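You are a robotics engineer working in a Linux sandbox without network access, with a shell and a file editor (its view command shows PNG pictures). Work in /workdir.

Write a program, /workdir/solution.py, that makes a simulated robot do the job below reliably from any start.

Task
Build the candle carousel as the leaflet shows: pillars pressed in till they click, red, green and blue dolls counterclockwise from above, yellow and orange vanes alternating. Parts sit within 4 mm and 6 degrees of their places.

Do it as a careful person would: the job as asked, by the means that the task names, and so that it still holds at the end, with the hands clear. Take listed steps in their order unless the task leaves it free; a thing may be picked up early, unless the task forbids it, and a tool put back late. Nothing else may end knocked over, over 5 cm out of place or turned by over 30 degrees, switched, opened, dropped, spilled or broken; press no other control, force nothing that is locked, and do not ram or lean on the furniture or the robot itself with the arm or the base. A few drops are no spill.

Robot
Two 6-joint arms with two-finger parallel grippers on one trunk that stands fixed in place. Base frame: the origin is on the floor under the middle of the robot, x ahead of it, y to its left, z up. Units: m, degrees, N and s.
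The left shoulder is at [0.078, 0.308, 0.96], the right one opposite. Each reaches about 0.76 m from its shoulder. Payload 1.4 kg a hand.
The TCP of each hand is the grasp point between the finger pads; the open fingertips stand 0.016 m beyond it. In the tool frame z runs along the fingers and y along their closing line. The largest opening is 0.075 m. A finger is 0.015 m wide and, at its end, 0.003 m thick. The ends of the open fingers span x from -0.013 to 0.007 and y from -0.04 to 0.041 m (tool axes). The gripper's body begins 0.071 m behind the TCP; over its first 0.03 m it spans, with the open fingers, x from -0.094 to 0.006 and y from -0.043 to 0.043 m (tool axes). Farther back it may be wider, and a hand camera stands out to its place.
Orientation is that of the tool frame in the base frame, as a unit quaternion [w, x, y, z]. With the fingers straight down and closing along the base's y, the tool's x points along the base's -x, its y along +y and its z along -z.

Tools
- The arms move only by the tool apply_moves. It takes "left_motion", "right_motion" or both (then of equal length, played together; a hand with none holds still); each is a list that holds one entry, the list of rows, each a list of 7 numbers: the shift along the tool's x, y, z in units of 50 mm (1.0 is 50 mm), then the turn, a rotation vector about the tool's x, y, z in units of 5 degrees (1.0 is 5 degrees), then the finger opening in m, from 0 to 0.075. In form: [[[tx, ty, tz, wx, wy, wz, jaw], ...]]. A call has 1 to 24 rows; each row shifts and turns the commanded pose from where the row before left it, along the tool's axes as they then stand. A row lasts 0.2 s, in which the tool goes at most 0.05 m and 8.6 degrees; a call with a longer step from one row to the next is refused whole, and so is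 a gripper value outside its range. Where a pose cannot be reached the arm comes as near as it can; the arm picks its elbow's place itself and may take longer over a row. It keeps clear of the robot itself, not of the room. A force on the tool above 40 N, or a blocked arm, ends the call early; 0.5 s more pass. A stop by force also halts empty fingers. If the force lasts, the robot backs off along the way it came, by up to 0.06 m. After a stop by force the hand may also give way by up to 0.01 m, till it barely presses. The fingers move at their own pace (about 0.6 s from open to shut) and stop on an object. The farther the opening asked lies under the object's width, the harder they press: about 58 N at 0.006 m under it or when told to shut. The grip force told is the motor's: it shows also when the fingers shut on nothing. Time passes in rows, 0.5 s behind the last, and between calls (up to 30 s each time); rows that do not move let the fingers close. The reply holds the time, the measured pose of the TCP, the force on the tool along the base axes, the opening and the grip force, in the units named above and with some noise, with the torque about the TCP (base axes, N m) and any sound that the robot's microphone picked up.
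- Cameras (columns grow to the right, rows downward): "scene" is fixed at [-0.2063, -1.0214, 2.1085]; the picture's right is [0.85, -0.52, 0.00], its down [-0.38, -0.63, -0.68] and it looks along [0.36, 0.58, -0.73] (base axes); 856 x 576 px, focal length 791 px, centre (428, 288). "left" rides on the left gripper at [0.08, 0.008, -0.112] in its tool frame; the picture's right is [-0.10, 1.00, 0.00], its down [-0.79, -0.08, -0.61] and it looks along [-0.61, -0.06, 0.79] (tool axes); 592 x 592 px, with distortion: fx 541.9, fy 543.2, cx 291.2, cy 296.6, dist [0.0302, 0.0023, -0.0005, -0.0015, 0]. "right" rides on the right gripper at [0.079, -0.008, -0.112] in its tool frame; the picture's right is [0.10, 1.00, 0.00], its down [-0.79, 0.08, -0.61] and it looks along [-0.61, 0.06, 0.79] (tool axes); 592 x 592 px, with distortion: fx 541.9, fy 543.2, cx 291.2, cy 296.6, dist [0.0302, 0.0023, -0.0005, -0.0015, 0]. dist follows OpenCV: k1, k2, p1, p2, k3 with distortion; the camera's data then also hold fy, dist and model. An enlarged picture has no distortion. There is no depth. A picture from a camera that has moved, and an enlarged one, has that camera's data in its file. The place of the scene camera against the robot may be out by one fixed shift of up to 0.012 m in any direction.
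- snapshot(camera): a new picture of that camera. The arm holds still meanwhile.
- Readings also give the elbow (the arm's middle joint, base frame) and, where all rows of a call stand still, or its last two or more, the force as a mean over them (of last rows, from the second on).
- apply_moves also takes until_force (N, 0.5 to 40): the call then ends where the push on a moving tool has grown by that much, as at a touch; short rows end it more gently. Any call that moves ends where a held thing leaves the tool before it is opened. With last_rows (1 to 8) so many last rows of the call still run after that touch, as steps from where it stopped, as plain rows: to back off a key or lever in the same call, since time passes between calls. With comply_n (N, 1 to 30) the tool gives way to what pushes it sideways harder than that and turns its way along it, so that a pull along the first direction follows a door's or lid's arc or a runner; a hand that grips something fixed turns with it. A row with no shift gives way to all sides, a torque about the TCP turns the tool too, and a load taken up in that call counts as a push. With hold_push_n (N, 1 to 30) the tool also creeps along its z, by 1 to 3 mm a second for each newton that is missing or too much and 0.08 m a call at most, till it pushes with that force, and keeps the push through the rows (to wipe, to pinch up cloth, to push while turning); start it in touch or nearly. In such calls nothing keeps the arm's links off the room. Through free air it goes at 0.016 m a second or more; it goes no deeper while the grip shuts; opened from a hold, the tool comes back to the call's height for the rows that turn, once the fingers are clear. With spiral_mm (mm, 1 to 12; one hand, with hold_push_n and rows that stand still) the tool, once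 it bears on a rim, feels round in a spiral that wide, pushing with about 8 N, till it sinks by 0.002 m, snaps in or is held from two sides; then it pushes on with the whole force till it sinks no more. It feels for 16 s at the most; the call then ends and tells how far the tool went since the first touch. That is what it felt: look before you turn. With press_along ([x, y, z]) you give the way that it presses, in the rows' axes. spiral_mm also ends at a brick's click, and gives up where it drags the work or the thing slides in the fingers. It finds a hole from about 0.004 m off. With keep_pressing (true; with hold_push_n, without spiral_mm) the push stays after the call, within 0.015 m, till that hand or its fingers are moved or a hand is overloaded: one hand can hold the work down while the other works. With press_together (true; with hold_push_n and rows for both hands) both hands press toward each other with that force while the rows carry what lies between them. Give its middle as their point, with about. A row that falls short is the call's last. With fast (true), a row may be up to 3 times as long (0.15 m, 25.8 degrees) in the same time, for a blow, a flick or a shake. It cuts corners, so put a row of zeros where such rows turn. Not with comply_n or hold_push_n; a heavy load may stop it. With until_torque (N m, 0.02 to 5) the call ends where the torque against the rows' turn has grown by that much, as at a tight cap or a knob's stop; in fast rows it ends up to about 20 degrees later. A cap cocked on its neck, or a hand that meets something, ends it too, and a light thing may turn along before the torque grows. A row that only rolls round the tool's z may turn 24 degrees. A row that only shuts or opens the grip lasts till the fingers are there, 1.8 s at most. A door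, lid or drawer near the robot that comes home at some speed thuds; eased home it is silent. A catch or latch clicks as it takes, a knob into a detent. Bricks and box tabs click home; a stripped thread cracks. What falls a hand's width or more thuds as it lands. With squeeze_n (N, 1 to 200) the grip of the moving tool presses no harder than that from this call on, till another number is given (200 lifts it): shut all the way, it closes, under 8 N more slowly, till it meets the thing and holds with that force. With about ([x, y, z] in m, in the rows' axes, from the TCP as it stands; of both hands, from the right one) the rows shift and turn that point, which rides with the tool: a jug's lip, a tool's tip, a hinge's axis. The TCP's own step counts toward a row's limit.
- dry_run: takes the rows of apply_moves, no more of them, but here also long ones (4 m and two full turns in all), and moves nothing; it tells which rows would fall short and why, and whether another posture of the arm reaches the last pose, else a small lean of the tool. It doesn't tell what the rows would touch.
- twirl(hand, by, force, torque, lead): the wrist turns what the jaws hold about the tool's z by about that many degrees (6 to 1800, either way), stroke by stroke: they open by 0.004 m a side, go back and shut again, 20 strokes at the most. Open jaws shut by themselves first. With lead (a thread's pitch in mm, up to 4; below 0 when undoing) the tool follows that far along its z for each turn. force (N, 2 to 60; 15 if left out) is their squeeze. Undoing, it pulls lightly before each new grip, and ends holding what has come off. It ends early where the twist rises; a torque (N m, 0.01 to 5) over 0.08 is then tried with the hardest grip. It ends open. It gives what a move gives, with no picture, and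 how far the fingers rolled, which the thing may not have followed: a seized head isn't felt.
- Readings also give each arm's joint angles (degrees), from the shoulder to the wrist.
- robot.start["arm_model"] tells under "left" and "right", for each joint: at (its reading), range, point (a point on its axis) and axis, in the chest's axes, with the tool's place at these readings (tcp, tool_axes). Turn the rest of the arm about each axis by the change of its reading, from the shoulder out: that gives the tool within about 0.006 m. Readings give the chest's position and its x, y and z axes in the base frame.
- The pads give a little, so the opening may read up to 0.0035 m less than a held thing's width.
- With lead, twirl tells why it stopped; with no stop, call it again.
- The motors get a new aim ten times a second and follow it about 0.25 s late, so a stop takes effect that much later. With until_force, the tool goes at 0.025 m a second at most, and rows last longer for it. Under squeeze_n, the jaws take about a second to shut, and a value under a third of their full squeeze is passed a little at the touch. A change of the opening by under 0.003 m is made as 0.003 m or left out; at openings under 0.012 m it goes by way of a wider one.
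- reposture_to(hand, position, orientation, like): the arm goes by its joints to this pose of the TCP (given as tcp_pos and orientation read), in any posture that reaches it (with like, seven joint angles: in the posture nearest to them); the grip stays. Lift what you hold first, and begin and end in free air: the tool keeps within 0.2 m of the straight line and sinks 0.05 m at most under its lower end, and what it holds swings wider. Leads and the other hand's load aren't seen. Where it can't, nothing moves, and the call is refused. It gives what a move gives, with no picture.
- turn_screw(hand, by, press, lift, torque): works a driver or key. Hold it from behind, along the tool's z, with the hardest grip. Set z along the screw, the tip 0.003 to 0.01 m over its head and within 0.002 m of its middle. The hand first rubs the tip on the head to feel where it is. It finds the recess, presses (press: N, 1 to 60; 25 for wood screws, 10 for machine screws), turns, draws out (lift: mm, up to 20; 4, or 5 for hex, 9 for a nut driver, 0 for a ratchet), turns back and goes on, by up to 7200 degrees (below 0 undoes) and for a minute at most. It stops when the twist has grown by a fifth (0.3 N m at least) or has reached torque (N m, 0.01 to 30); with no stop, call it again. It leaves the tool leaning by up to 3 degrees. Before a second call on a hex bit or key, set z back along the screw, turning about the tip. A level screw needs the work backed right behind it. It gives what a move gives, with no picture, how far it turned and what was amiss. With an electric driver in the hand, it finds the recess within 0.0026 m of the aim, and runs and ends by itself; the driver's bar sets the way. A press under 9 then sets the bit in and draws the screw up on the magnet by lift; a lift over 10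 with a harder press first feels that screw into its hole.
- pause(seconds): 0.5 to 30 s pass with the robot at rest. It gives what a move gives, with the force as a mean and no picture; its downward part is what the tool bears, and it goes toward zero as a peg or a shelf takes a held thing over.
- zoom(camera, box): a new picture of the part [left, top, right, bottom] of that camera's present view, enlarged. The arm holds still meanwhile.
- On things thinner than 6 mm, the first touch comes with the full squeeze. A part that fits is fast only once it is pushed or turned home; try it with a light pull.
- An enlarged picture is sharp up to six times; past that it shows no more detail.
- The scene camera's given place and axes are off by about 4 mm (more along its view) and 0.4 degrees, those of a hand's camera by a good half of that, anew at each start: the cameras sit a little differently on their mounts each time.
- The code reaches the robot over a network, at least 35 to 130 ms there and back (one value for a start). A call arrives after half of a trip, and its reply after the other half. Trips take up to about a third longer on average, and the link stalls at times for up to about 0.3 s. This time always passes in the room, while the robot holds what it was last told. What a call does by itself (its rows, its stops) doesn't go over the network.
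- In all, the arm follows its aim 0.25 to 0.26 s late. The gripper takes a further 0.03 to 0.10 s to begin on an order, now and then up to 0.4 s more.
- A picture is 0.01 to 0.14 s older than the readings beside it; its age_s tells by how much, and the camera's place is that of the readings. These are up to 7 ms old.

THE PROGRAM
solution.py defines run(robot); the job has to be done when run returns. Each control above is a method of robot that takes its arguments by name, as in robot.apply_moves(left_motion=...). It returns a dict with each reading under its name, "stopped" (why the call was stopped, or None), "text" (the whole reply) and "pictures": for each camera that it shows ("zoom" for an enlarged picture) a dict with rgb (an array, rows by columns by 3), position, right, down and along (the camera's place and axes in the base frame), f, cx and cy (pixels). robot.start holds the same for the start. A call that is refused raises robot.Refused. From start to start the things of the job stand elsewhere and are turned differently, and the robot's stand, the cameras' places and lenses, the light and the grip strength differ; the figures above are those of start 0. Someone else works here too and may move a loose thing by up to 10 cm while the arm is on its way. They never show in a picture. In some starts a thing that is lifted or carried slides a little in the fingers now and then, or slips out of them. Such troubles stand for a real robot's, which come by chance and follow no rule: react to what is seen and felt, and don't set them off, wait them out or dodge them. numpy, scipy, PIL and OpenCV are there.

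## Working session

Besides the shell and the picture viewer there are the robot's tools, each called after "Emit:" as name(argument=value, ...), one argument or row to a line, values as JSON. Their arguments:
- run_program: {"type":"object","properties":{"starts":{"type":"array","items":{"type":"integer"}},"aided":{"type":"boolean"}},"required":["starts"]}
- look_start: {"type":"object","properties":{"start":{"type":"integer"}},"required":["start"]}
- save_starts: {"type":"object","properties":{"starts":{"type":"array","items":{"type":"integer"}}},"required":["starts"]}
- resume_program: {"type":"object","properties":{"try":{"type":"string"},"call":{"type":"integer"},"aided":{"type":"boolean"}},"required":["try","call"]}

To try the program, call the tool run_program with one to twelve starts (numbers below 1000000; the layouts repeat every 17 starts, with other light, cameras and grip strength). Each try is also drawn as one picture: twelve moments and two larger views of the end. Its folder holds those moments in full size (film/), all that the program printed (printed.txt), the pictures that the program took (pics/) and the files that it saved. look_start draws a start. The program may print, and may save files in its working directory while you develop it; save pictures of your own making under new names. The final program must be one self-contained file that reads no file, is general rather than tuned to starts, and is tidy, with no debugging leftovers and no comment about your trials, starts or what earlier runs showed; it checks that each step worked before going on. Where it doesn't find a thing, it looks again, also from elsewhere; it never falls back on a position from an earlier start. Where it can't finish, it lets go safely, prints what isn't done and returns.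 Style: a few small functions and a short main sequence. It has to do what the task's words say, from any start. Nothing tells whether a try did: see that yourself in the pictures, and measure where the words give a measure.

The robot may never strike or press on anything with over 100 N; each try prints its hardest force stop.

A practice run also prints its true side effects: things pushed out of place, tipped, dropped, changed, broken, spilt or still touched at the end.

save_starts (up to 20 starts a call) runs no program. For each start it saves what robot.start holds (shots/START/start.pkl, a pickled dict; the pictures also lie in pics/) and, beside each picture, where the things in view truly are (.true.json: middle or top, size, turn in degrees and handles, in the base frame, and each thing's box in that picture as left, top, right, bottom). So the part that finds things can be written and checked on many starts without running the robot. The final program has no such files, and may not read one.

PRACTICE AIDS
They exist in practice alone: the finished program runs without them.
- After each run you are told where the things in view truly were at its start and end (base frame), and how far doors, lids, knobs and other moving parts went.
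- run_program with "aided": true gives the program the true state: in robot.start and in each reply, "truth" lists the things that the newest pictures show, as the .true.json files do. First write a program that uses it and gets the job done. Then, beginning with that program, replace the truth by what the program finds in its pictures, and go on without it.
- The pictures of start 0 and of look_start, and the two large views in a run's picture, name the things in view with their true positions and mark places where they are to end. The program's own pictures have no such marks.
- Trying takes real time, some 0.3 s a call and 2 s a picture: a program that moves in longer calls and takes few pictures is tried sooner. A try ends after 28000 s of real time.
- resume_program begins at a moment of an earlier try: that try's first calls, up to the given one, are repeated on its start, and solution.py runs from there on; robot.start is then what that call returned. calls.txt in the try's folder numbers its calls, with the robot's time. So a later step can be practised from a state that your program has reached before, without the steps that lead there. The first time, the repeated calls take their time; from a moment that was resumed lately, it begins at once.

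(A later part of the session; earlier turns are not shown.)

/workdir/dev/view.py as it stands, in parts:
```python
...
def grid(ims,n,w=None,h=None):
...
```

```bash
cd /workdir; cat solution.py; cat dev/meas.py dev/view.py; ls runs/010_start13 runs/010_start13/pics; cat runs/010_start13/printed.txt | head -100
```

```text
import sys; sys.path.insert(0,'/workdir/dev')
from base0 import *
def run(robot):
    try:
        if abs(robot.start['right_tcp_pos'][1]+.4967)<.001: main(robot)
        else: wander(robot)
    finally: dump(); print('x'*3000)
def wander(robot):
    rng=np.random.default_rng(1)
    L=Servo(robot,'left',[0]*6);R=Servo(robot,'right',[0]*6)
    L.go(tool([.3,.5,1.03],30,10));R.go(tool([.3,-.5,1.03],-30,10))
    for A,s in ((L,1),(R,-1)):
        A.to(tool([.45,-.0*s,1.0],-28*s,35),n=0)
        for i in range(9):
            p=np.array([rng.uniform(.42,.58),rng.uniform(-.02,.08),rng.uniform(.86,.93)]);az=-s*rng.uniform(0,60);t=rng.uniform(38,45)
            A.to(tool(p+[0,0,.03],az,t),n=0);A.to(tool(p+[0,0,.005],az,t),.01,n=0);A.to(tool(p+[0,0,-.01],az,t),.005,n=1);A.to(tool(p+[0,0,.03],az,t),.008,n=0)
        # stiffness: press on the base
        A.jaw=0
        G=tool([.53,.04,.79],-28*s,30);A.to(G,n=1);A.to(tool([.53,.04,.772],-28*s,30),.005,n=0,contact=True)
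        for F in (2,4,8,12,16,20):
            Jm=A.ch.fk(A.q,True)[1];A.play([A.q+A.fr[[1,1,1,1,1,1],range(6)]*[0,1,1,1,0,0]+Jm[2]*-F/np.array([80,80,80,20,10,10])]*4)
            print(A.h,F,A.r[A.h+'_mean force'],A.r[A.h+'_torque'],np.degrees(A.q).round(1),np.degrees(A.qc-A.q).round(1),Jm[2].round(3),A.r[A.h+'_tcp_pos'])
        A.to(tool([.53,.04,.9],-28*s,30),n=0);A.to(tool([.4,.2*s,1.03],0,30),n=0)
def main(robot):
    L=Servo(robot,'left',[-1.3,1,-1.9,3,-1.8,-1.35]);R=Servo(robot,'right',[-.45,-.75,.8,1.08,.2,.75])
    R.fr[0,2]=np.radians(-2.2)
    up=lambda T,d:frame(T[:3,:3],T[:3,3]+[0,0,d])
    def look(A,p,az,t,name,box=[196,150,396,350]):
        T=tool(p,az,t);A.to(T,n=0);A.snap(name);A.zoom(box,name)
    def show(A,O,G,jaw,low,name,sq=25,lift=.05):
        A.jaw=jaw;A.to(up(G,.1),n=0);A.to(up(G,.03),.02,n=1);A.snap(name);A.to(G,.008,n=2);A.snap(name);A.grip(0,squeeze_n=sq);A.to(up(G,.008),.003,n=0,contact=True);A.snap(name);A.to(up(G,.025),.004,n=0,contact=True);A.snap(name)
        s=1 if A is L else -1
        A.to(up(G,.15),n=0)
        A.to(tool([.42,.05*s,.98+low],0,33),n=1)
        O.to(tool([.40,-.07*s,.97],80*s,52),n=1);O.snap(name);O.zoom([166,166,426,426],name)
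        A.to(frame(rot([-.7*s,0,0])@tool([0,0,0],0,33)[:3,:3],[.42,.05*s+low*.64*s,.98+low*.76]),n=2);O.snap(name);O.zoom([166,166,426,426],name)
        A.to(tool([.42,.05*s,.98+low],0,33),n=0)
        O.to(tool([.38,-.2*s,1.0],40*s,40),n=0)
    def drop(A,p):
        A.to(tool([p[0],p[1],.98],0,33),n=0);A.to(tool(p,0,33),n=1);A.grip(.05);A.to(tool([p[0],p[1],1.0],0,33),n=0)
    L.to(tool([.3,.43,1.0],0,10),n=0);R.to(tool([.38,-.25,1.0],30,30),n=0)
    L.to(tool([.45,.15,1.0],-20,30),n=0)
    L.to(tool([.48,.12,.9],60,40),n=0)
    look(L,[.49,.17,.81],65,45,'doll',[176,60,416,300])
    L.to(tool([.46,.15,1.0],30,35),n=0);L.to(tool([.38,.3,1.02],0,30),n=0)
    look(R,[.36,-.1,.9],-40,30,'vane')
    look(R,[.40,-.13,.80],-80,35,'vane')
    R.to(tool([.40,-.13,.9],-80,35),n=0);R.to(tool([.4,-.372,.9],7,30),n=0)
    show(R,L,tool([.444-.044*.9925,-.372-.044*.122,.778],7,33),.03,0,'vane',sq=8)
    drop(R,[.58,-.3,.78]);R.to(tool([.38,-.25,1.0],30,30),n=0)
    L.to(tool([.38,.416,1.0],0,33),n=0)
    show(L,R,tool([.406,.416,.875],0,33),.04,0.11,'turn')
    L.to(tool([.522,.037,1.0],-20,33),n=0);L.to(tool([.522,.037,.92],-20,33),n=0);L.to(tool([.522,.037,.895],-20,33),.005,n=3);L.snap('ins');L.to(tool([.522,.037,.873],-20,33),.004,n=0,contact=True);L.snap('ins');L.grip(.04);L.snap('ins')
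    L.to(tool([.45,.06,.98],-20,33),n=0);L.to(tool([.5,.48,.98],10,33),n=0)
    L.to(tool([.55,.49,.85],10,33),n=0);L.snap('hub');z=scenezoom(robot,[.57,.49,.76],.1,'hub')
    show(L,R,tool([.538,.526,.779],15,33),.06,0.01,'hub')
from kin import *
import json
from scipy.optimize import least_squares
from scipy.ndimage import map_coordinates, gaussian_filter
np.set_printoptions(precision=2,suppress=True,linewidth=200)
def load(f):
    p=json.load(open(f+'.json'));p['rgb']=cv2.imread(f+'.png')[...,::-1];return p
def camT(p):
    U,_,V=np.linalg.svd(np.c_[p['right'],p['down'],p['along']]);return frame(U@V,p['position'])
def project(p,T,X):
    c=(np.atleast_2d(X)-T[:3,3])@T[:3,:3];x=c[:,0]/c[:,2];y=c[:,1]/c[:,2]
    if 'dist' in p:
        k1,k2,p1,p2,_=p['dist'];r=x*x+y*y;s=1+k1*r+k2*r*r
        x,y=x*s+2*p1*x*y+p2*(r+2*x*x),y*s+p1*(r+2*y*y)+2*p2*x*y
    return np.c_[p['cx']+p['f']*x,p['cy']+p.get('fy',p['f'])*y]
def back(p,T,uv,z):
    uv=np.atleast_2d(uv);d=np.c_[(uv[:,0]-p['cx'])/p['f'],(uv[:,1]-p['cy'])/p.get('fy',p['f']),np.ones(len(uv))]@T[:3,:3].T
    return T[:3,3]+d*((z-T[2,3])/d[:,2])[:,None]
def edge(img,u,n,W):
    s=np.arange(-W,W+.01,.25);P=u[:,None]+n[:,None]*s[None,:,None]
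    v=np.stack([map_coordinates(img[...,c],[P[...,1],P[...,0]],order=1,mode='nearest') for c in range(3)],-1)
    g=np.linalg.norm(v[:,4:]-v[:,:-4],axis=-1);k=g.argmax(1);w=np.clip(g-.6*g.max(1,keepdims=True),0,None)*(abs(np.arange(g.shape[1])-k[:,None])<7)
    return (w*s[2:-2]).sum(1)/(w.sum(1)+1e-9),g.max(1)
def circ(p,T,uv,r,z,W=5):
    img=gaussian_filter(p['rgb'].astype(float),(.7,.7,0));c=back(p,T,uv,z)[0];a=np.linspace(0,2*np.pi,120,endpoint=False);e=np.c_[np.cos(a),np.sin(a),0*a]
    for it in range(6):
        u=project(p,T,c+r*e);t=np.roll(u,1,0)-np.roll(u,-1,0);n=np.c_[t[:,1],-t[:,0]];n/=np.linalg.norm(n,axis=1)[:,None]
        d,g=edge(img,u,n,W if it<3 else 2.5);X=back(p,T,u+n*d[:,None],z)
        s=least_squares(lambda v:np.linalg.norm(X[:,:2]-v[:2],axis=1)-v[2],[*c[:2],r],loss='cauchy',f_scale=.0002);c[:2]=s.x[:2];r=s.x[2]
    return c,r,np.median(abs(s.fun))
if __name__=='__main__':
    p=load('../runs/003_start16/pics/007_zoom');T=camT(p)
    C,R,e=circ(p,T,[432,312],.1165,.76,8);print(C*1000,R*2000,e*1000)
    for uv,r in (([432,307],.004),([283,269],.005),([582,345],.005),([341,155],.02),([594,219],.02),([267,397],.02),([527,464],.02)):
        c,r,e=circ(p,T,uv,r,.76);d=c-C;print('%.2f %.1f dia %.2f'%(np.linalg.norm(d)*1000,np.degrees(np.arctan2(d[1],d[0])),r*2000),e*1000)
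    p=load('../runs/003_start16/pics/008_zoom');T=camT(p)
    C,R,e=circ(p,T,[360,298],.054,.775,8);print(C*1000,R*2000,e*1000)
    for uv,r in (([393,235],.014),([285,305],.014),([395,353],.014)):
        c,r,e=circ(p,T,uv,r,.775);d=c-C;print('%.2f %.1f dia %.2f'%(np.linalg.norm(d)*1000,np.degrees(np.arctan2(d[1],d[0])),r*2000),e*1000)
    p=load('../runs/003_start16/pics/010_zoom');T=camT(p)
    C,R,e=circ(p,T,[466,46],.0055,.755,4);print(C*1000,R*2000,e*1000)
    c,R,e=circ(p,T,[611,97],.0045,.755,4);print(c*1000,R*2000,e*1000,np.linalg.norm(c-C))
    p=load('../runs/003_start16/pics/009_zoom');T=camT(p)
    C,R,e=circ(p,T,[436,326],.0375,.76,8);print(C*1000,R*2000,e*1000)
    for q in ([[311,860],[363,871],[352,900],[304,890]],[[515,901],[566,911],[558,941],[508,931]],[[436,975],[468,966],[483,1012],[450,1021]]):
        X=back(p,T,np.array(q)-[0,576],.76);print(np.linalg.norm(X-np.roll(X,1,0),axis=1)*1000,np.linalg.norm(X.mean(0)-C)*1000)
import cv2,numpy as np,glob,sys
def grid(ims,n,w=None,h=None):
    w=w or max(i.shape[1] for i in ims);h=h or max(i.shape[0] for i in ims)
    out=[]
    for i in ims:
        s=min(w/i.shape[1],h/i.shape[0]); j=cv2.resize(i,None,fx=s,fy=s,interpolation=cv2.INTER_AREA if s<1 else cv2.INTER_CUBIC) if s!=1 else i
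        o=np.zeros((h,w,3),np.uint8);o[:j.shape[0],:j.shape[1]]=j[:h,:w];out.append(o)
    while len(out)%n: out.append(np.zeros_like(out[0]))
    return np.vstack([np.hstack(out[i:i+n]) for i in range(0,len(out),n)])
runs/010_start13:
calls.txt
film
film.png
log.pkl
pics
printed.txt
solution.py

runs/010_start13/pics:
000_left.json
000_left.png
000_right.json
000_right.png
000_scene.json
000_scene.png
008_left.json
008_left.png
009_zoom.json
009_zoom.png
014_right.json
014_right.png
015_zoom.json
015_zoom.png
016_right.json
016_right.png
017_zoom.json
017_zoom.png
023_right.json
023_right.png
028_right.json
028_right.png
032_right.json
032_right.png
034_right.json
034_right.png
042_left.json
042_left.png
043_zoom.json
043_zoom.png
047_left.json
047_left.png
049_zoom.json
049_zoom.png
066_left.json
066_left.png
070_left.json
070_left.png
074_left.json
074_left.png
076_left.json
076_left.png
083_right.json
083_right.png
085_zoom.json
085_zoom.png
088_right.json
088_right.png
089_zoom.json
089_zoom.png
098_left.json
098_left.png
100_left.json
100_left.png
103_left.json
103_left.png
108_left.json
108_left.png
109_zoom.json
109_zoom.png
113_left.json
113_left.png
118_left.json
118_left.png
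121_left.json
121_left.png
123_left.json
123_left.png
131_right.json
131_right.png
132_zoom.json
132_zoom.png
136_right.json
136_right.png
137_zoom.json
137_zoom.png
left err [1.3 0.3 4. ] [ 0.1 -0.7 -0.2 -0.3  0.  -0. ] gap 0.0751 0.1 []
right err [6.5 0.3 6.8] [ 0.   0.8 -2.1  0.5  0.1 -0.3] gap 0.0751 0.0 []
left err [ 2.7  1.5 -1.8] [-0.2  0.9 -0.9  0.5  0.1 -0.2] gap 0.0751 0.0 []
left err [-4.   0.8  2.4] [ 0.2 -0.7  0.7  0.5  0.   0.3] gap 0.0751 0.0 []
left err [ 0.6 -1.  -0.3] [ 0.   0.1 -0.2 -0.  -0.2  0.4] gap 0.0751 0.0 []
left err [-0.3 -0.4  3.2] [ 0.1 -0.5  0.2 -0.2  0.3  0.3] gap 0.0751 0.0 []
left err [ 0.4 -0.4  0.2] [ 0.  -0.2  0.2 -0.3 -0.1 -0. ] gap 0.0751 0.1 []
right err [3.4 3.6 3. ] [ 0.1  0.2 -0.9 -0.1 -0.1 -0.2] gap 0.0751 0.0 []
UNREACH [ 0.4  -0.13  0.8 ]
UNREACH [ 0.4  -0.13  0.9 ]
right err [-0.7 -4.8  3.7] [-0.8 -0.4 -0.4  0.5  0.1 -0.1] gap 0.0751 0.1 []
right err [-1.   1.5 -2.3] [ 0.3 -0.1  0.7 -0.6  0.3  0.2] gap 0.0306 0.2 []
right err [2.8 0.3 3.7] [ 0.2 -0.5 -0.2  0.1  0.1  0.2] gap 0.0306 0.1 []
right err [ 3.  -0.4  2.4] [ 0.1 -0.3 -0.1 -0.4  0.1  0.2] gap 0.0306 0.0 []
right err [ 3.1 -0.3  3.1] [ 0.1 -0.2 -0.7  0.6  0.  -0. ] gap 0.0139 9.6 []
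right err [-4.7  1.8 -1.8] [ 0.1 -0.1  0.2  0.9  0.1  0.1] gap 0.0133 7.0 []
STOP stopped in row 6 (right hand): the held thing left the tool; the commanded pose is now the measured one
right err [3.1 0.6 7.7] [ 0.3 -0.9 -0.4 -0.2  0.2  0.2] gap 0.0007 0.1 []
right err [0.8 1.  0.5] [-0.1  0.2 -0.4  0.1 -0.3 -0.1] gap 0.0007 0.0 []
left err [ 2.1 -0.8 -5.6] [-0.   1.5 -1.   0.6  0.1  0.4] gap 0.0751 0.0 []
right err [-2.5  1.5 -1.8] [ 0.2  0.1  0.1  0.3 -0.2  0.2] gap 0.0007 0.0 []
right err [ 1.   1.3 -1.2] [ 0.   0.1  0.2 -0.6 -0.1 -0.2] gap 0.0007 0.1 []
left err [10.1  1.5  1.5] [-0.3  1.3 -1.1 -1.   0.5 -0.3] gap 0.0751 0.1 []
right err [ 0.  -2.4  3.4] [-0.4 -0.4  0.1 -0.1 -0.3  0.1] gap 0.0007 0.1 []
right err [ 6.1 -1.7  4.3] [-0.3  0.1 -0.9 -0.2 -0.2  0.2] gap 0.0007 0.1 []
right err [ 1.5 -1.7  2. ] [-0.3  0.3 -0.8  0.2 -0.2  0.1] gap 0.0497 0.1 []
right err [0.8 0.3 4.8] [ 0.  -0.6 -0.3 -0.1  0.   0.1] gap 0.0497 0.0 []
left err [ 3.4 -2.6  1.4] [ 0.9 -0.1 -0.1 -0.6  0.8  1.1] gap 0.0751 0.1 []
left err [ 8.9 -2.   5.8] [ 0.8 -0.2 -0.3 -1.7  0.   0.2] gap 0.04 0.1 []
left err [3.  0.4 3.2] [ 0.1 -0.1 -0.4 -0.2 -0.1  0.1] gap 0.04 0.0 []
left err [-0.3 -0.9 -0.9] [ 0.1  0.   0.2 -0.2 -0.1  0.1] gap 0.04 0.0 []
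left err [-0.6 -0.1 -3.6] [ 0.2  0.8 -0.3  0.4  0.4 -0. ] gap 0.0092 32.3 []
left err [-1.3 -1.1 -2.5] [ 0.3  0.7 -0.6  1.   0.4  0.1] gap 0.0092 33.0 []
left err [-0.9 -1.4 -3.8] [0.4 0.3 0.3 0.1 0.5 0.2] gap 0.0092 32.3 []
left err [-0.3  1.9 -5.1] [-0.2  0.6  0.   0.6 -0.1 -0.1] gap 0.0092 32.8 []
right err [-0.2 -2.2 -2.7] [-0.3  0.3  0.1  0.4 -0.1 -0.2] gap 0.0497 0.1 []
left err [-1.2  0.4 -1.1] [-0.1 -0.1  0.2  0.1 -0.3 -0.3] gap 0.0092 32.6 []
left err [1.8 3.7 3.2] [-0.7  0.8 -2.2  1.5 -0.5 -0.3] gap 0.0092 32.2 []
right err [2.8 2.5 5.4] [ 0.2  0.2 -1.   0.2 -0.4 -0.3] gap 0.0497 0.0 []
left err [ 0.5  8.  -2.4] [-0.9  1.3 -2.3  2.6 -0.6 -0.7] gap 0.0092 32.3 []
left err [ 9.1 -0.1 -4. ] [-0.5  2.2 -2.7  0.5 -0.2 -0.5] gap 0.0092 32.5 []
left err [-1.4  0.3  0.1] [-0.  -0.2  0.3  0.1 -0.3 -0.5] gap 0.0092 32.4 []
left err [ 3.2  1.1 11.9] [-0.3 -1.  -0.7  0.6 -0.2 -0.4] gap 0.0092 32.0 []
left err [-0.8  4.1  0.6] [-0.2 -1.1  1.5 -0.9  0.4 -0.2] gap 0.0401 0.0 []
left err [-2.4 -5.6 13.3] [ 0.3 -2.5  1.2 -0.3 -0.3  0.8] gap 0.0401 0.1 []
left err [ 7.7 -0.8  7.4] [ 0.4 -0.6  0.1 -1.6  0.1  0.5] gap 0.0401 0.0 []
left err [-0.9  1.1  4.6] [-0.1 -0.9  0.8 -0.6  0.1  0.1] gap 0.0601 0.1 []
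left err [ 0.1  0.  -0.2] [-0.  -0.   0.2 -0.3 -0.1  0. ] gap 0.0601 0.1 []
left err [ 4.7  2.3 10.1] [-0.1 -0.9 -0.4 -0.1 -0.4  0. ] gap 0.0601 0.0 []
STOP stopped in row 1 (left hand): the force on the tool passed its limit at 40 N (the readings are from after the stop); the commanded pose is now the measured one
left err [-2.4 -1.4  2. ] [-0.  -0.5  0.2  0.8 -0.1  0.2] gap 0.0104 0.0 []
left err [-5.4 -4.3 -3.2] [ 0.1 -0.1  0.5  1.  -0.2  0.2] gap 0.0 24.1 []
left err [-4.1 -4.4  0.9] [ 0.2 -1.1  1.5 -0.  -0.1  0.3] gap 0.0 24.0 []
left err [ -3.2   2.4 -11.4] [-0.   0.6  1.4 -0.3 -0.1 -0.4] gap 0.0 24.0 []
right err [-0.1  3.5 -5. ] [ 0.2  1.2 -0.2 -0.2 -0.8 -0.3] gap 0.0497 0.1 []
left err [1.9 0.3 0.6] [-0.2  0.3 -0.4  0.1 -0.1 -0.2] gap 0.0 24.2 []
left err [ 1.5 -2.4 -0.9] [ 0.1  0.6 -0.5 -0.1 -0.1 -0.3] gap 0.0 24.1 []
right err [ 4.6  6.1 -0.3] [ 0.5  1.  -0.4 -1.  -0.9 -0.4] gap 0.0497 0.1 []
xxxxxxxxxxxxxxxxxxxxxxxxxxxxxxxxxxxxxxxxxxxxxxxxxxxxxxxxxxxxxxxxxxxxxxxxxxxxxxxxxxxxxxxxxxxxxxxxxxxxxxxxxxxxxxxxxxxxxxxxxxxxxxxxxxxxxxxxxxxxxxxxxxxxxxxxxxxxxxxxxxxxxxxxxxxxxxxxxxxxxxxxxxxxxxxxxxxxxxxxxxxxxxxxxxxxxxxxxxxxxxxxxxxxxxxxxxxxxxxxxxxxxxxxxxxxxxxxxxxxxxxxxxxxxxxxxxxxxxxxxxxxxxxxxxxxxxxxxxxxxxxxxxxxxxxxxxxxxxxxxxxxxxxxxxxxxxxxxxxxxxxxxxxxxxxxxxxxxxxxxxxxxxxxxxxxxxxxxxxxxxxxxxxxxxxxxxxxxxxxxxxxxxxxxxxxxxxxxxxxxxxxxxxxxxxxxxxxxxxxxxxxxxxxxxxxxxxxxxxxxxxxxxxxxxxxxxxxxxxxxxxxxxxxxxxxxxxxxxxxxxxxxxxxxxxxxxxxxxxxxxxxxxxxxxxxxxxxxxxxxxxxxxxxxxxxxxxxxxxxxxxxxxxxxxxxxxxxxxxxxxxxxxxxxxxxxxxxxxxxxxxxxxxxxxxxxxxxxxxxxxxxxxxxxxxxxxxxxxxxxxxxxxxxxxxxxxxxxxxxxxxxxxxxxxxxxxxxxxxxxxxxxxxxxxxxxxxxxxxxxxxxxxxxxxxxxxxxxxxxxxxxxxxxxxxxxxxxxxxxxxxxxxxxxxxxxxxxxxxxxxxxxxxxxxxxxxxxxxxxxxxxxxxxxxxxxxxxxxxxxxxxxxxxxxxxxxxxxxxxxxxxxxxxxxxxxxxxxxxxxxxxxxxxxxxxxxxxxxxxxxxxxxxxxxxxxxxxxxxxxxxxxxxxxxxxxxxxxxxxxxxxxxxxxxxxxxxxxxxxxxxxxxxxxxxxxxxxxxxxxxxxxxxxxxxxxxxxxxxxxxxxxxxxxxxxxxxxxxxxxxxxxxxxxxxxxxxxxxxxxxxxxxxxxxxxxxxxxxxxxxxxxxxxxxxxxxxxxxxxxxxxxxxxxxxxxxxxxxxxxxxxxxxxxxxxxxxxxxxxxxxxxxxxxxxxxxxxxxxxxxxxxxxxxxxxxxxxxxxxxxxxxxxxxxxxxxxxxxxxxxxxxxxxxxxxxxxxxxxxxxxxxxxxxxxxxxxxxxxxxxxxxxxxxxxxxxxxxxxxxxxxxxxxxxxxxxxxxxxxxxxxxxxxxxxxxxxxxxxxxxxxxxxxxxxxxxxxxxxxxxxxxxxxxxxxxxxxxxxxxxxxxxxxxxxxxxxxxxxxxxxxxxxxxxxxxxxxxxxxxxxxxxxxxxxxxxxxxxxxxxxxxxxxxxxxxxxxxxxxxxxxxxxxxxxxxxxxxxxxxxxxxxxxxxxxxxxxxxxxxxxxxxxxxxxxxxxxxxxxxxxxxxxxxxxxxxxxxxxxxxxxxxxxxxxxxxxxxxxxxxxxxxxxxxxxxxxxxxxxxxx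xxxxxxxxxxxxxxxxxxxxxxxxxxxxxxxxxxxxxxxxxxxxxxxxxxxxxxxxxxxxxxxxxxxxxxxxxxxxxxxxxxxxxxxxxxxxxxxxxxxxxxxxxxxxxxxxxxxxxxxxxxxxxxxxxxxxxxxxxxxxxxxxxxxxxxxxxxxxxxxxxxxxxxxxxxxxxxxxxxxxxxxxxxxxxxxxxxxxxxxxxxxxxxxxxxxxxxxxxxxxxxxxxxxxxxxxxxxxxxxxxxxxxxxxxxxxxxxxxxxxxxxxxxxxxxxxxxxxxxxxxxxxxxxxxxxxxxxxxxxxxxxxxxxxxxxxxxxxxxxxxxxxxxxxxxxxxxxxxxxxxxxxxxxxxxxxxxxxxxxxxxxxxxxxxxxxxxxxxxxxxxxxxxxxxxxxxxxxxxxxxxxxxxxxxxxxxxxxxxxxxxxxxxxxxxxxxxxxxxxxxxxxxxxxxxxxxxxxxxxxxxxxxxxxxxxxxxxxxxxxxxxxxxxxxxxxxxxxxxxxxxxxxxxxxxxxxxxxxxxxxxxxxxxxxxxxxxxxxxxxxxxxxxxxxxxxxxxxxxxxxxxxxxxxxxxxxxxxxxxxxxxxxxxxxxxxxxxxxxxxxxxxxxxxxxxxxxxxxxxxxxxxxxxxxxxxxxxxxxxxxxxxxxxxxxxxxxxxxxxxxxxxxxxxxxxxxxxxxxxxxxxxxxxxxxxxxxxxxxxxxxxxxxxxxxxxxxxxxxxxxxxxxxxxxxxxxxxxxxxxxxxxxxxxxxxxxxxxxxxxxxxxxxxxxxxxxxxxxxxxxxxxxxxxxxxxxxxxxxxxxxxxxxxxxxxxxxxxxxxxxxxxxxxxxxxxxxxxxxxxxxxxxxxxxxxxxxxxxxxxxxxxxxxxxxxxxxxxxxxxxxxxxxxxxxxxxxxxxxxxxxxxxxxxxxxxxxxxxxxxxxxxxxxxxxxxxxxxxxxxxxxxxxxxxxxxxxxxxxxxxxxxxxxxxxxxxxxxxxxxxxxxxxxxxxxxxxxxxxxxxxxxxxxxxxxxxxxxxxxxxxxxxxxxxxxxxxxxxxxxxxxxxxxxxxxxxxxxxxxxxxxxxxxxxxxxxxxxxxxxxxxxxxxxxxxxxxxxxxxxxxxxxxxxxxxxxxxxxxxxxxxxxxxxxxxxxxxxxxxxxxxxxxxxxxxxxxxxxxxxxxxxxxxxxxxxxxxxxxxxxxxxxxxxxxxxxxxxxxxxxxxxxxxxxxxxxxxxxxxxxxxxxxxxxxxxxxxxxxxxxxxxxxxxxxxxxxxxxxxxxxxxxxxxxxxxxxxxxxxxxxxxxxxxxxxxxxxxxxxxxxxxxxxxxxxxxxxxxxxxxxxxxxxxxxxxxxxxxxxxxxxxxxxxxxxxxxxxxxxxxxxxxxxxxxxxxxxxxxxxxxxxxxxxxxxxxxxxxxxxxxxxxxxxxxxxxxxxxxxxxxxxxxxxxxxxxxxxxxxxxxxxxxxxxxxxxxxxxxxxxxxxxxxxxxxxxxxxxxxxxxxxxxxxxxxxxxxxxxxxxxxxxxxxxxxxxxxxx
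```

```bash
cd /workdir/dev; mkdir -p /tmp/v; python3 -c "
from view import *
d='../runs/010_start13/pics/'
g=lambda L,n,o,w=480:cv2.imwrite('/tmp/v/'+o+'.png',grid([cv2.imread(glob.glob(d+'%03d_*.png'%i)[0]) for i in L],n,w,w))
g([8,9,14,15,16,17,23,28,32,34,42,43],4,'a',400)
g([66,70,74,76,83,85,88,89,98,100,103,108],4,'b',400)
g([109,113,118,121,123,131],3,'c',400)
"
```

```text
(no output)
```

View /tmp/v/a.png

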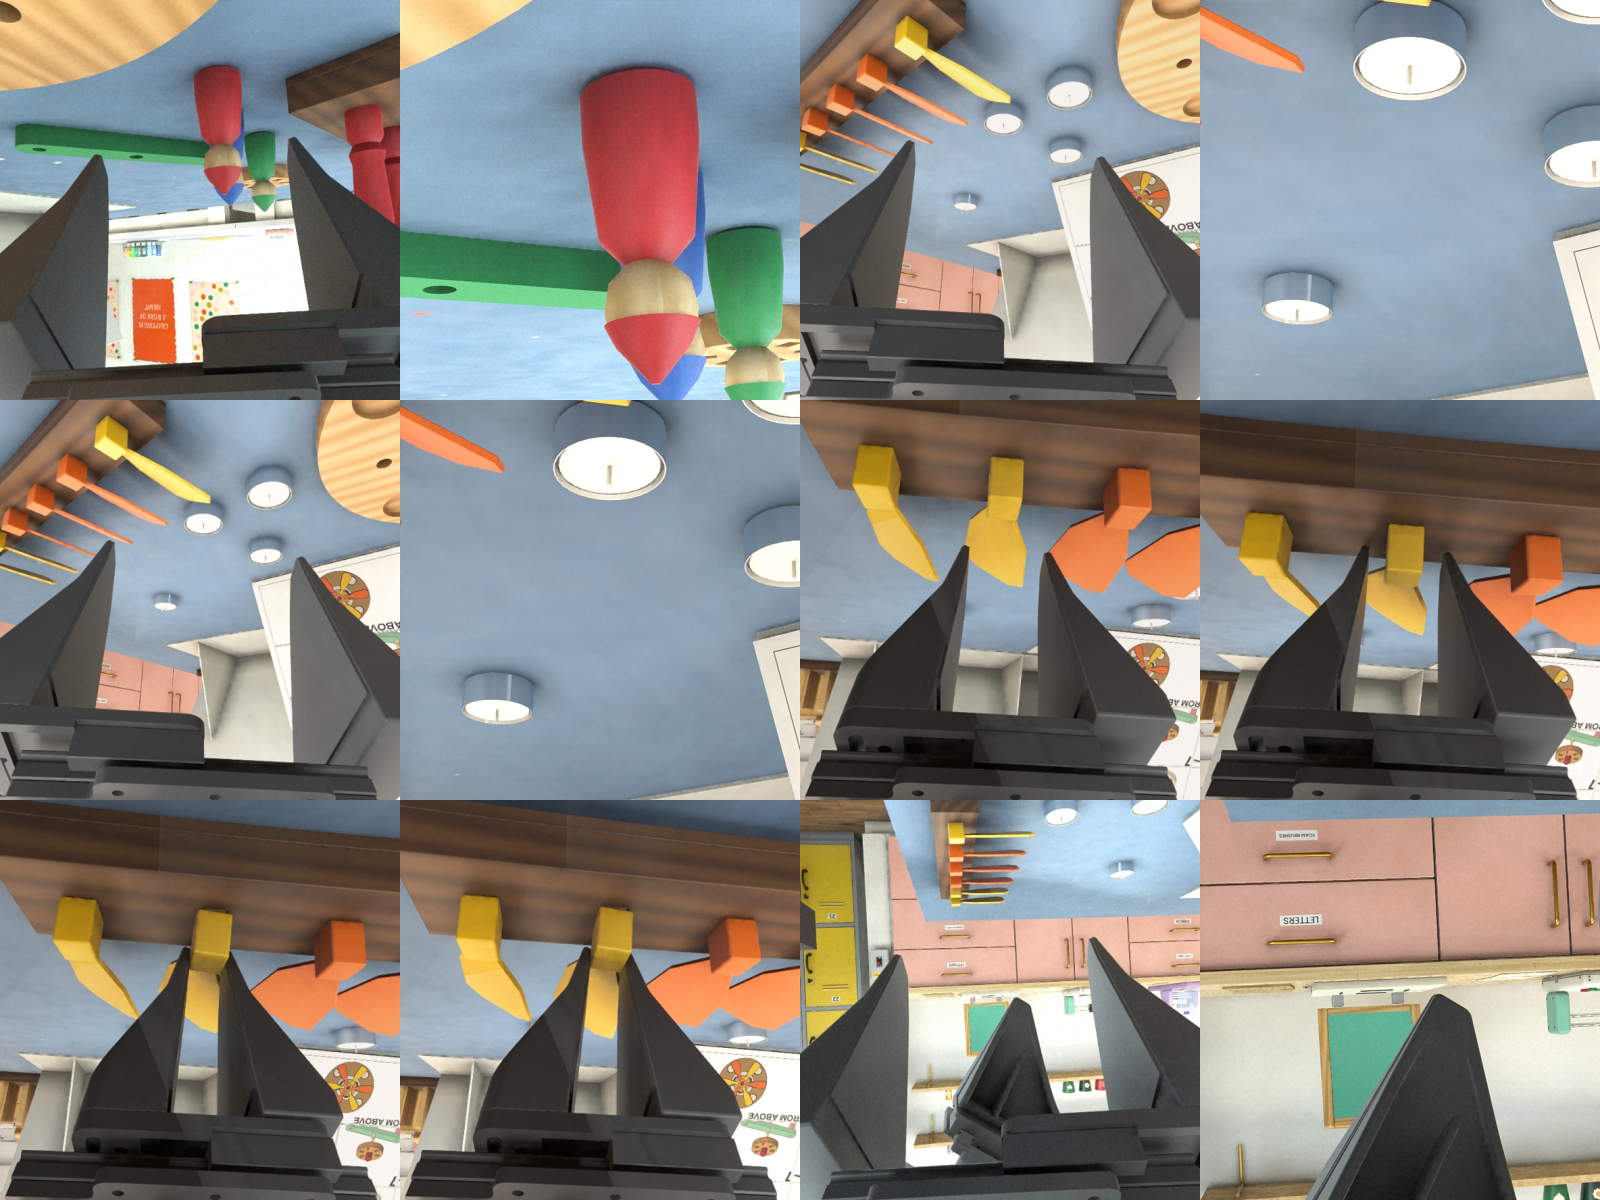

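View /tmp/v/b.png

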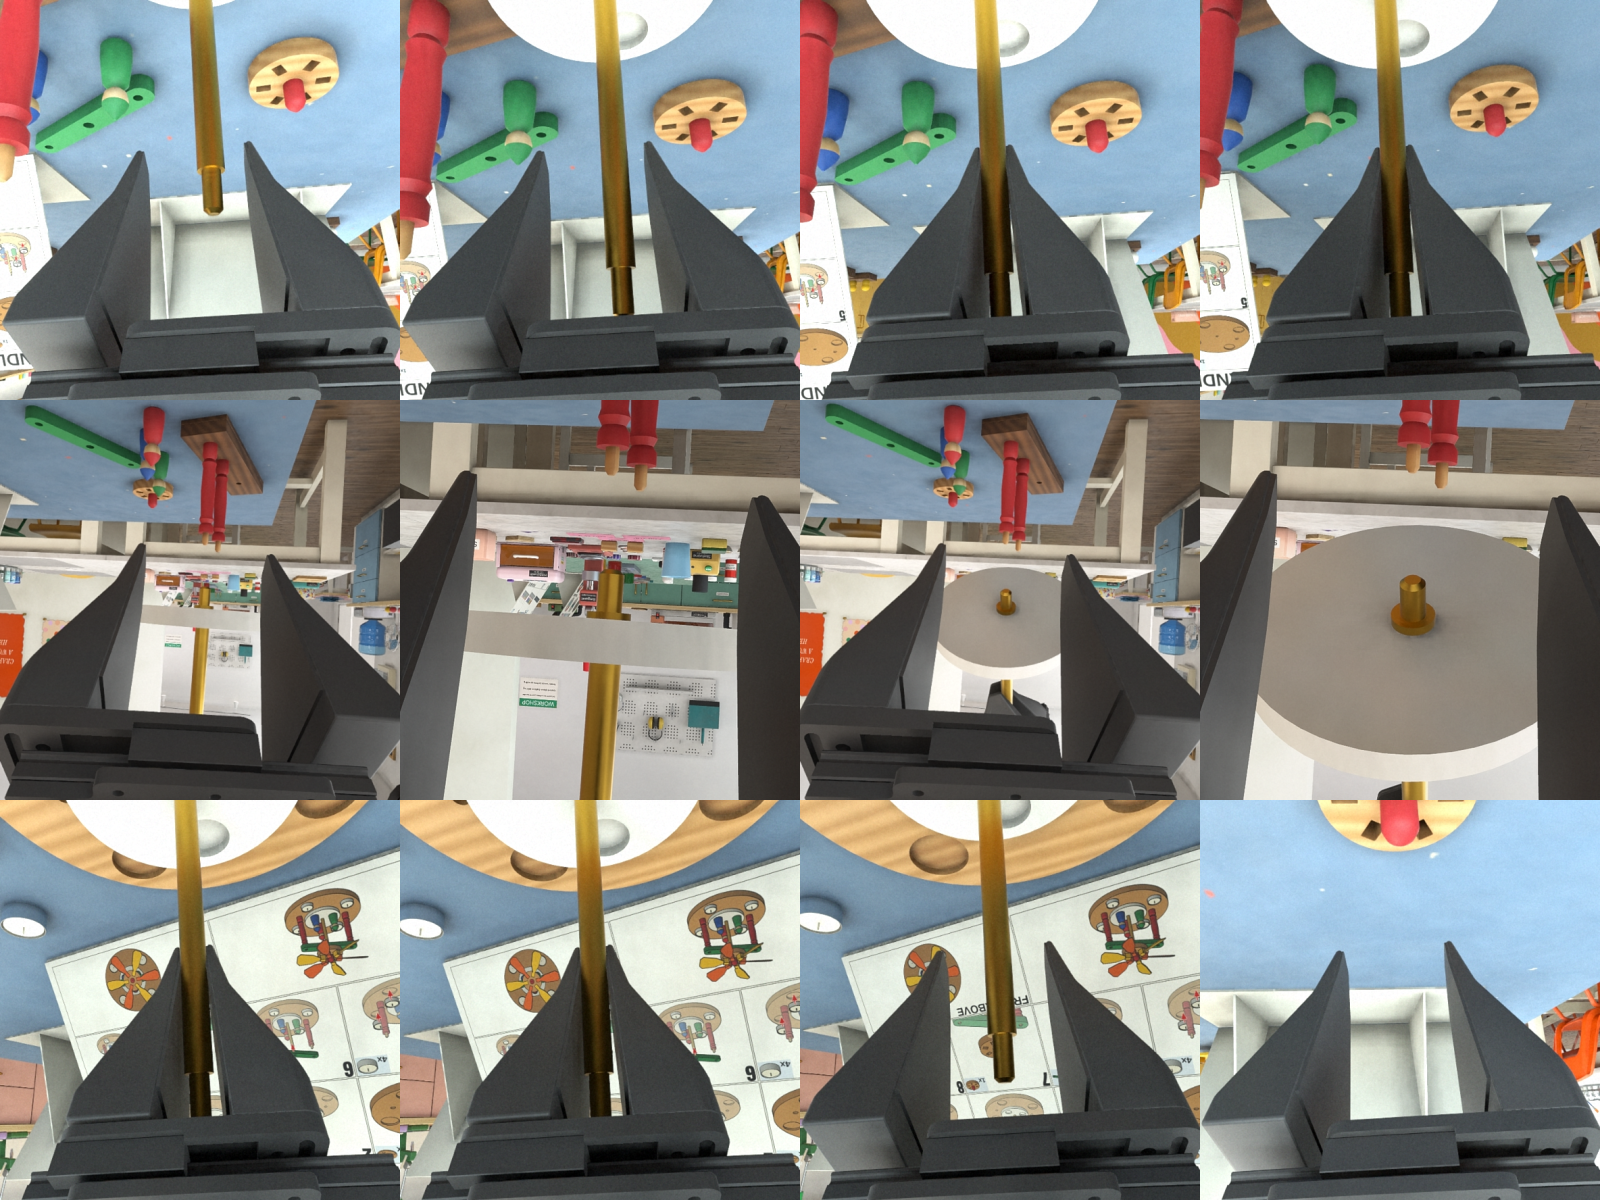

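View /tmp/v/c.png

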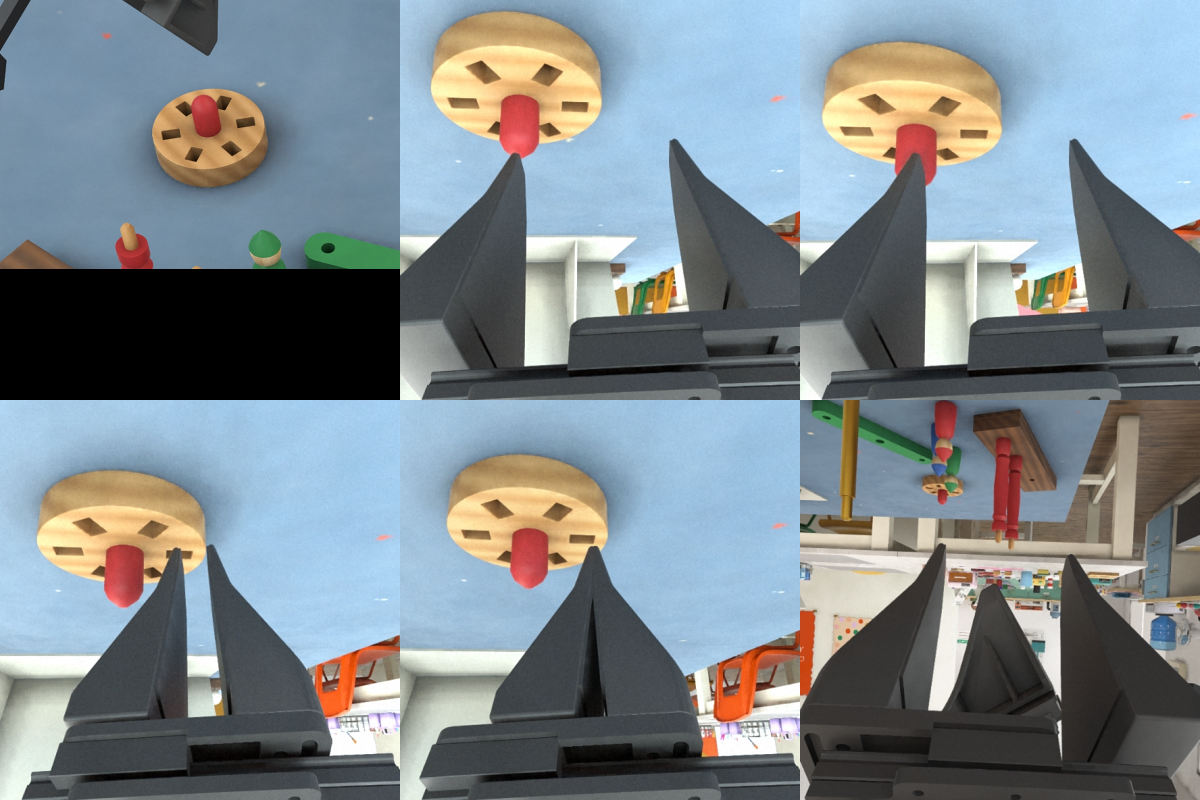

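```bash
cd /workdir/runs; for s in 1 20 44; do echo == $s; grep -v 'err\|xxxx' 010_start$s/printed.txt; done; sed -n 105,125p 010_start13/calls.txt | cut -c1-200
```

```text
== 1
left 2 [-2.81, 1.48, 4.22] [0.0, -0.11, 0.03] [29.3 53.1 78.  19.  90.8  1.1] [-0.1  1.7  1.   1.7 -0.   0. ] [-0.    -0.519 -0.309 -0.084  0.001 -0.   ] [0.5288, 0.0386, 0.7726]
left 4 [-4.16, 2.96, 7.16] [-0.03, -0.01, -0.03] [29.5 53.1 78.  19.1 90.9  1.1] [-0.2  2.8  1.4  2.3 -0.1  0. ] [-0.    -0.517 -0.306 -0.082  0.001 -0.   ] [0.528, 0.0378, 0.7722]
left 8 [-2.38, 1.74, 10.73] [0.01, 0.11, -0.02] [29.5 53.2 78.  19.1 90.9  1. ] [ 0.   4.2  2.3  3.4 -0.1  0.1] [-0.    -0.516 -0.305 -0.081  0.002 -0.   ] [0.5274, 0.0378, 0.7713]
left 12 [-0.9, 0.82, 15.16] [0.01, 0.02, 0.0] [29.4 53.2 78.1 19.1 90.9  1. ] [ 0.1  5.8  3.1  4.3 -0.1  0. ] [-0.    -0.516 -0.305 -0.081  0.002 -0.   ] [0.5271, 0.0384, 0.7707]
left 16 [-4.27, 2.77, 19.77] [-0.05, -0.1, -0.01] [29.4 53.3 78.1 19.2 90.9  0.9] [-0.   7.2  4.   5.1 -0.1  0.1] [-0.    -0.515 -0.304 -0.08   0.002 -0.   ] [0.5268, 0.0391, 0.7695]
left 20 [-1.41, 1.55, 23.98] [-0.04, -0.06, -0.1] [29.6 53.3 78.5 19.2 91.   0.9] [-0.2  8.7  4.5  6.1 -0.3  0. ] [-0.    -0.515 -0.303 -0.08   0.002 -0.   ] [0.5238, 0.0396, 0.7673]
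right 2 [-0.1, -0.08, 7.1] [-0.01, 0.02, 0.03] [36.6 62.8 56.7 30.6 94.4  7.5] [-0.1  2.5  1.7  1.9 -0.1  0. ] [ 0.    -0.56  -0.326 -0.083  0.006 -0.   ] [0.5295, 0.0399, 0.7818]
right 4 [-1.19, -1.17, 8.15] [-0.01, 0.02, 0.03] [36.6 62.9 56.8 30.6 94.3  7.5] [ 0.   3.2  2.1  2.6 -0.   0. ] [ 0.    -0.56  -0.325 -0.082  0.006 -0.   ] [0.5286, 0.0401, 0.7812]
right 8 [-0.93, -0.93, 11.57] [-0.06, 0.19, 0.03] [36.7 62.9 56.8 30.6 94.3  7.5] [-0.1  4.9  3.1  3.5 -0.3  0. ] [ 0.    -0.559 -0.324 -0.081  0.006 -0.   ] [0.5277, 0.0404, 0.7801]
right 12 [3.72, 2.84, 16.61] [-0.1, 0.16, -0.02] [36.7 63.  56.9 30.5 94.2  7.6] [ 0.   6.4  3.9  4.5 -0.3 -0.1] [ 0.    -0.559 -0.324 -0.081  0.006 -0.   ] [0.5275, 0.0401, 0.7792]
right 16 [-1.53, -1.29, 20.48] [-0.1, 0.13, 0.03] [36.8 63.1 56.9 30.7 94.1  7.6] [-0.1  8.   5.   5.2 -0.4 -0. ] [ 0.    -0.558 -0.323 -0.081  0.006  0.   ] [0.5258, 0.0406, 0.7776]
right 20 [-4.02, -3.11, 24.53] [0.1, -0.07, 0.04] [36.8 63.2 57.3 30.9 94.   7.6] [ 0.   9.6  5.5  6.  -0.5 -0. ] [ 0.    -0.557 -0.322 -0.08   0.005  0.   ] [0.5231, 0.0395, 0.7745]
== 20
left 2 [1.96, -1.18, 5.92] [0.1, 0.06, 0.05] [29.1 52.8 78.2 19.  90.6  1. ] [-0.   1.9  1.2  2.  -0.2  0.1] [-0.    -0.518 -0.307 -0.083  0.     0.   ] [0.5293, 0.0398, 0.7737]
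left 4 [0.75, -0.52, 7.41] [0.09, 0.04, 0.02] [29.1 52.9 78.2 19.  90.6  1. ] [ 0.   2.6  1.8  2.6 -0.  -0. ] [-0.    -0.517 -0.306 -0.082  0.001  0.   ] [0.529, 0.04, 0.7732]
left 8 [3.33, -2.09, 12.44] [0.01, 0.07, 0.0] [29.2 52.9 78.4 18.9 90.7  1. ] [-0.1  4.1  2.4  3.6 -0.1 -0. ] [-0.    -0.516 -0.306 -0.082  0.001  0.   ] [0.5282, 0.0396, 0.7725]
left 12 [1.21, -0.6, 17.43] [-0.07, -0.08, 0.0] [29.2 52.8 78.8 18.5 90.7  0.9] [ 0.   5.7  3.1  4.8 -0.1  0.1] [-0.    -0.516 -0.305 -0.081  0.001 -0.   ] [0.5277, 0.0397, 0.7717]
left 16 [-0.04, 0.02, 21.62] [0.01, 0.04, 0.01] [29.2 52.8 79.  18.4 90.7  0.9] [ 0.   7.1  4.2  5.5 -0.1  0. ] [-0.    -0.515 -0.305 -0.082  0.001 -0.   ] [0.527, 0.0403, 0.7709]
left 20 [-0.61, 0.61, 25.34] [-0.06, -0.05, -0.03] [29.4 52.8 79.4 18.4 90.7  0.9] [-0.2  8.5  4.8  6.3 -0.1  0. ] [-0.    -0.514 -0.304 -0.081  0.001 -0.   ] [0.5242, 0.0404, 0.7683]
right 2 [2.88, 2.72, 7.0] [-0.08, 0.1, 0.0] [36.5 63.5 56.5 29.7 94.3  7.4] [-0.   2.8  1.2  1.8 -0.1 -0. ] [ 0.    -0.562 -0.326 -0.084  0.006  0.   ] [0.5318, 0.0406, 0.7779]
right 4 [-4.8, -3.25, 8.37] [0.06, -0.05, 0.0] [36.6 63.6 56.5 29.8 94.3  7.4] [-0.1  3.5  1.7  2.2 -0.1 -0. ] [ 0.    -0.562 -0.326 -0.084  0.006  0.   ] [0.531, 0.0407, 0.7771]
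right 8 [-2.06, -1.52, 12.69] [-0.02, 0.13, 0.0] [36.6 63.7 56.5 29.7 94.3  7.4] [-0.   5.1  2.6  3.4 -0.3 -0. ] [ 0.    -0.561 -0.325 -0.083  0.006  0.   ] [0.5306, 0.0409, 0.776]
right 12 [-1.28, -1.33, 16.39] [-0.03, 0.13, 0.03] [36.7 63.8 56.6 29.8 94.3  7.4] [-0.1  6.7  3.4  4.1 -0.4 -0. ] [ 0.    -0.561 -0.325 -0.083  0.006  0.   ] [0.5296, 0.0413, 0.7748]
right 16 [-0.85, -0.44, 21.13] [-0.05, 0.09, -0.02] [36.6 63.9 56.7 29.7 94.2  7.3] [ 0.1  8.3  4.3  5.2 -0.4  0.1] [ 0.    -0.56  -0.323 -0.082  0.006 -0.   ] [0.529, 0.0407, 0.7733]
right 20 [-0.34, -0.26, 25.84] [-0.03, 0.07, -0.04] [36.6 64.  57.  29.8 94.2  7.3] [-0.   9.9  5.   5.9 -0.7  0. ] [ 0.    -0.56  -0.323 -0.081  0.006 -0.   ] [0.5276, 0.0392, 0.7704]
== 44
left 2 [3.47, -2.22, 8.93] [0.09, 0.22, -0.02] [29.3 51.7 77.  20.7 90.5  1.1] [-0.1  2.6  1.5  1.9  0.1 -0.1] [-0.    -0.521 -0.313 -0.085  0.001  0.   ] [0.5315, 0.0357, 0.7881]
left 4 [-0.34, 0.2, 9.13] [0.05, 0.1, 0.01] [29.3 51.8 77.  20.7 90.4  1.1] [ 0.   3.2  1.9  2.5  0.1 -0. ] [-0.    -0.52  -0.313 -0.084  0.001  0.   ] [0.531, 0.0358, 0.7871]
left 8 [2.13, -1.44, 13.04] [0.24, 0.29, -0.02] [29.3 52.  77.  20.6 90.3  1.1] [ 0.   4.6  2.8  3.6  0.1 -0. ] [-0.    -0.52  -0.313 -0.084  0.     0.   ] [0.5308, 0.0355, 0.7854]
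left 12 [0.43, -0.2, 17.44] [0.21, 0.33, -0.02] [29.4 52.2 77.  20.6 90.2  1.2] [-0.1  6.1  3.7  4.4  0.1 -0.1] [-0.    -0.52  -0.312 -0.084  0.     0.   ] [0.53, 0.0352, 0.7838]
left 16 [0.69, -0.22, 21.73] [0.24, 0.34, -0.01] [29.5 52.4 77.2 20.6 90.1  1.2] [-0.1  7.5  4.4  5.4  0.1 -0. ] [-0.    -0.519 -0.311 -0.083 -0.     0.   ] [0.5276, 0.0351, 0.7803]
left 20 [3.17, -2.13, 26.04] [0.23, 0.42, -0.01] [29.6 52.5 77.5 20.4 90.   1.3] [-0.1  9.1  5.2  6.4  0.2 -0.1] [-0.    -0.517 -0.308 -0.081 -0.001  0.   ] [0.5258, 0.0346, 0.7783]
right 2 [1.03, 1.1, 6.04] [-0.01, -0.1, -0.02] [36.6 63.3 56.1 30.4 94.4  7. ] [-0.   2.5  1.1  1.8 -0.2  0. ] [ 0.    -0.563 -0.327 -0.084  0.006 -0.   ] [0.5318, 0.0412, 0.7818]
right 4 [8.11, 6.74, 9.17] [-0.11, 0.26, 0.02] [36.7 63.3 56.2 30.2 94.4  7. ] [-0.1  3.3  1.6  2.7 -0.1  0. ] [ 0.    -0.562 -0.326 -0.083  0.006 -0.   ] [0.5315, 0.0418, 0.7813]
right 8 [4.19, 3.89, 11.55] [-0.13, 0.18, -0.03] [36.6 63.4 56.2 30.2 94.3  7. ] [ 0.1  4.8  2.6  3.4 -0.2  0. ] [ 0.    -0.562 -0.326 -0.084  0.006 -0.   ] [0.5312, 0.0414, 0.7799]
right 12 [1.19, 2.12, 15.47] [-0.14, 0.19, -0.01] [36.6 63.5 56.2 30.2 94.3  7. ] [-0.   6.4  3.5  4.4 -0.4  0. ] [ 0.    -0.562 -0.326 -0.083  0.006 -0.   ] [0.5306, 0.0411, 0.7783]
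right 16 [3.55, 3.86, 20.02] [-0.16, 0.18, -0.03] [36.7 63.5 56.9 29.8 94.2  7. ] [-0.1  8.1  3.7  5.7 -0.5  0. ] [ 0.    -0.562 -0.325 -0.083  0.006 -0.   ] [0.5286, 0.0405, 0.775]
right 20 [2.71, 2.62, 24.96] [-0.15, 0.18, 0.0] [36.7 63.6 57.2 29.6 94.1  7.1] [-0.   9.6  5.   6.4 -0.6 -0.1] [ 0.    -0.559 -0.323 -0.082  0.006 -0.   ] [0.5274, 0.0404, 0.7732]
105 161.2 s apply_moves
106 162.1 s apply_moves
107 162.2 s snapshot
108 162.3 s zoom
109 164.9 s apply_moves
110 165.8 s apply_moves
111 166.8 s apply_moves
112 166.9 s snapshot
113 167.0 s zoom
114 169.6 s apply_moves
115 172.4 s apply_moves
```

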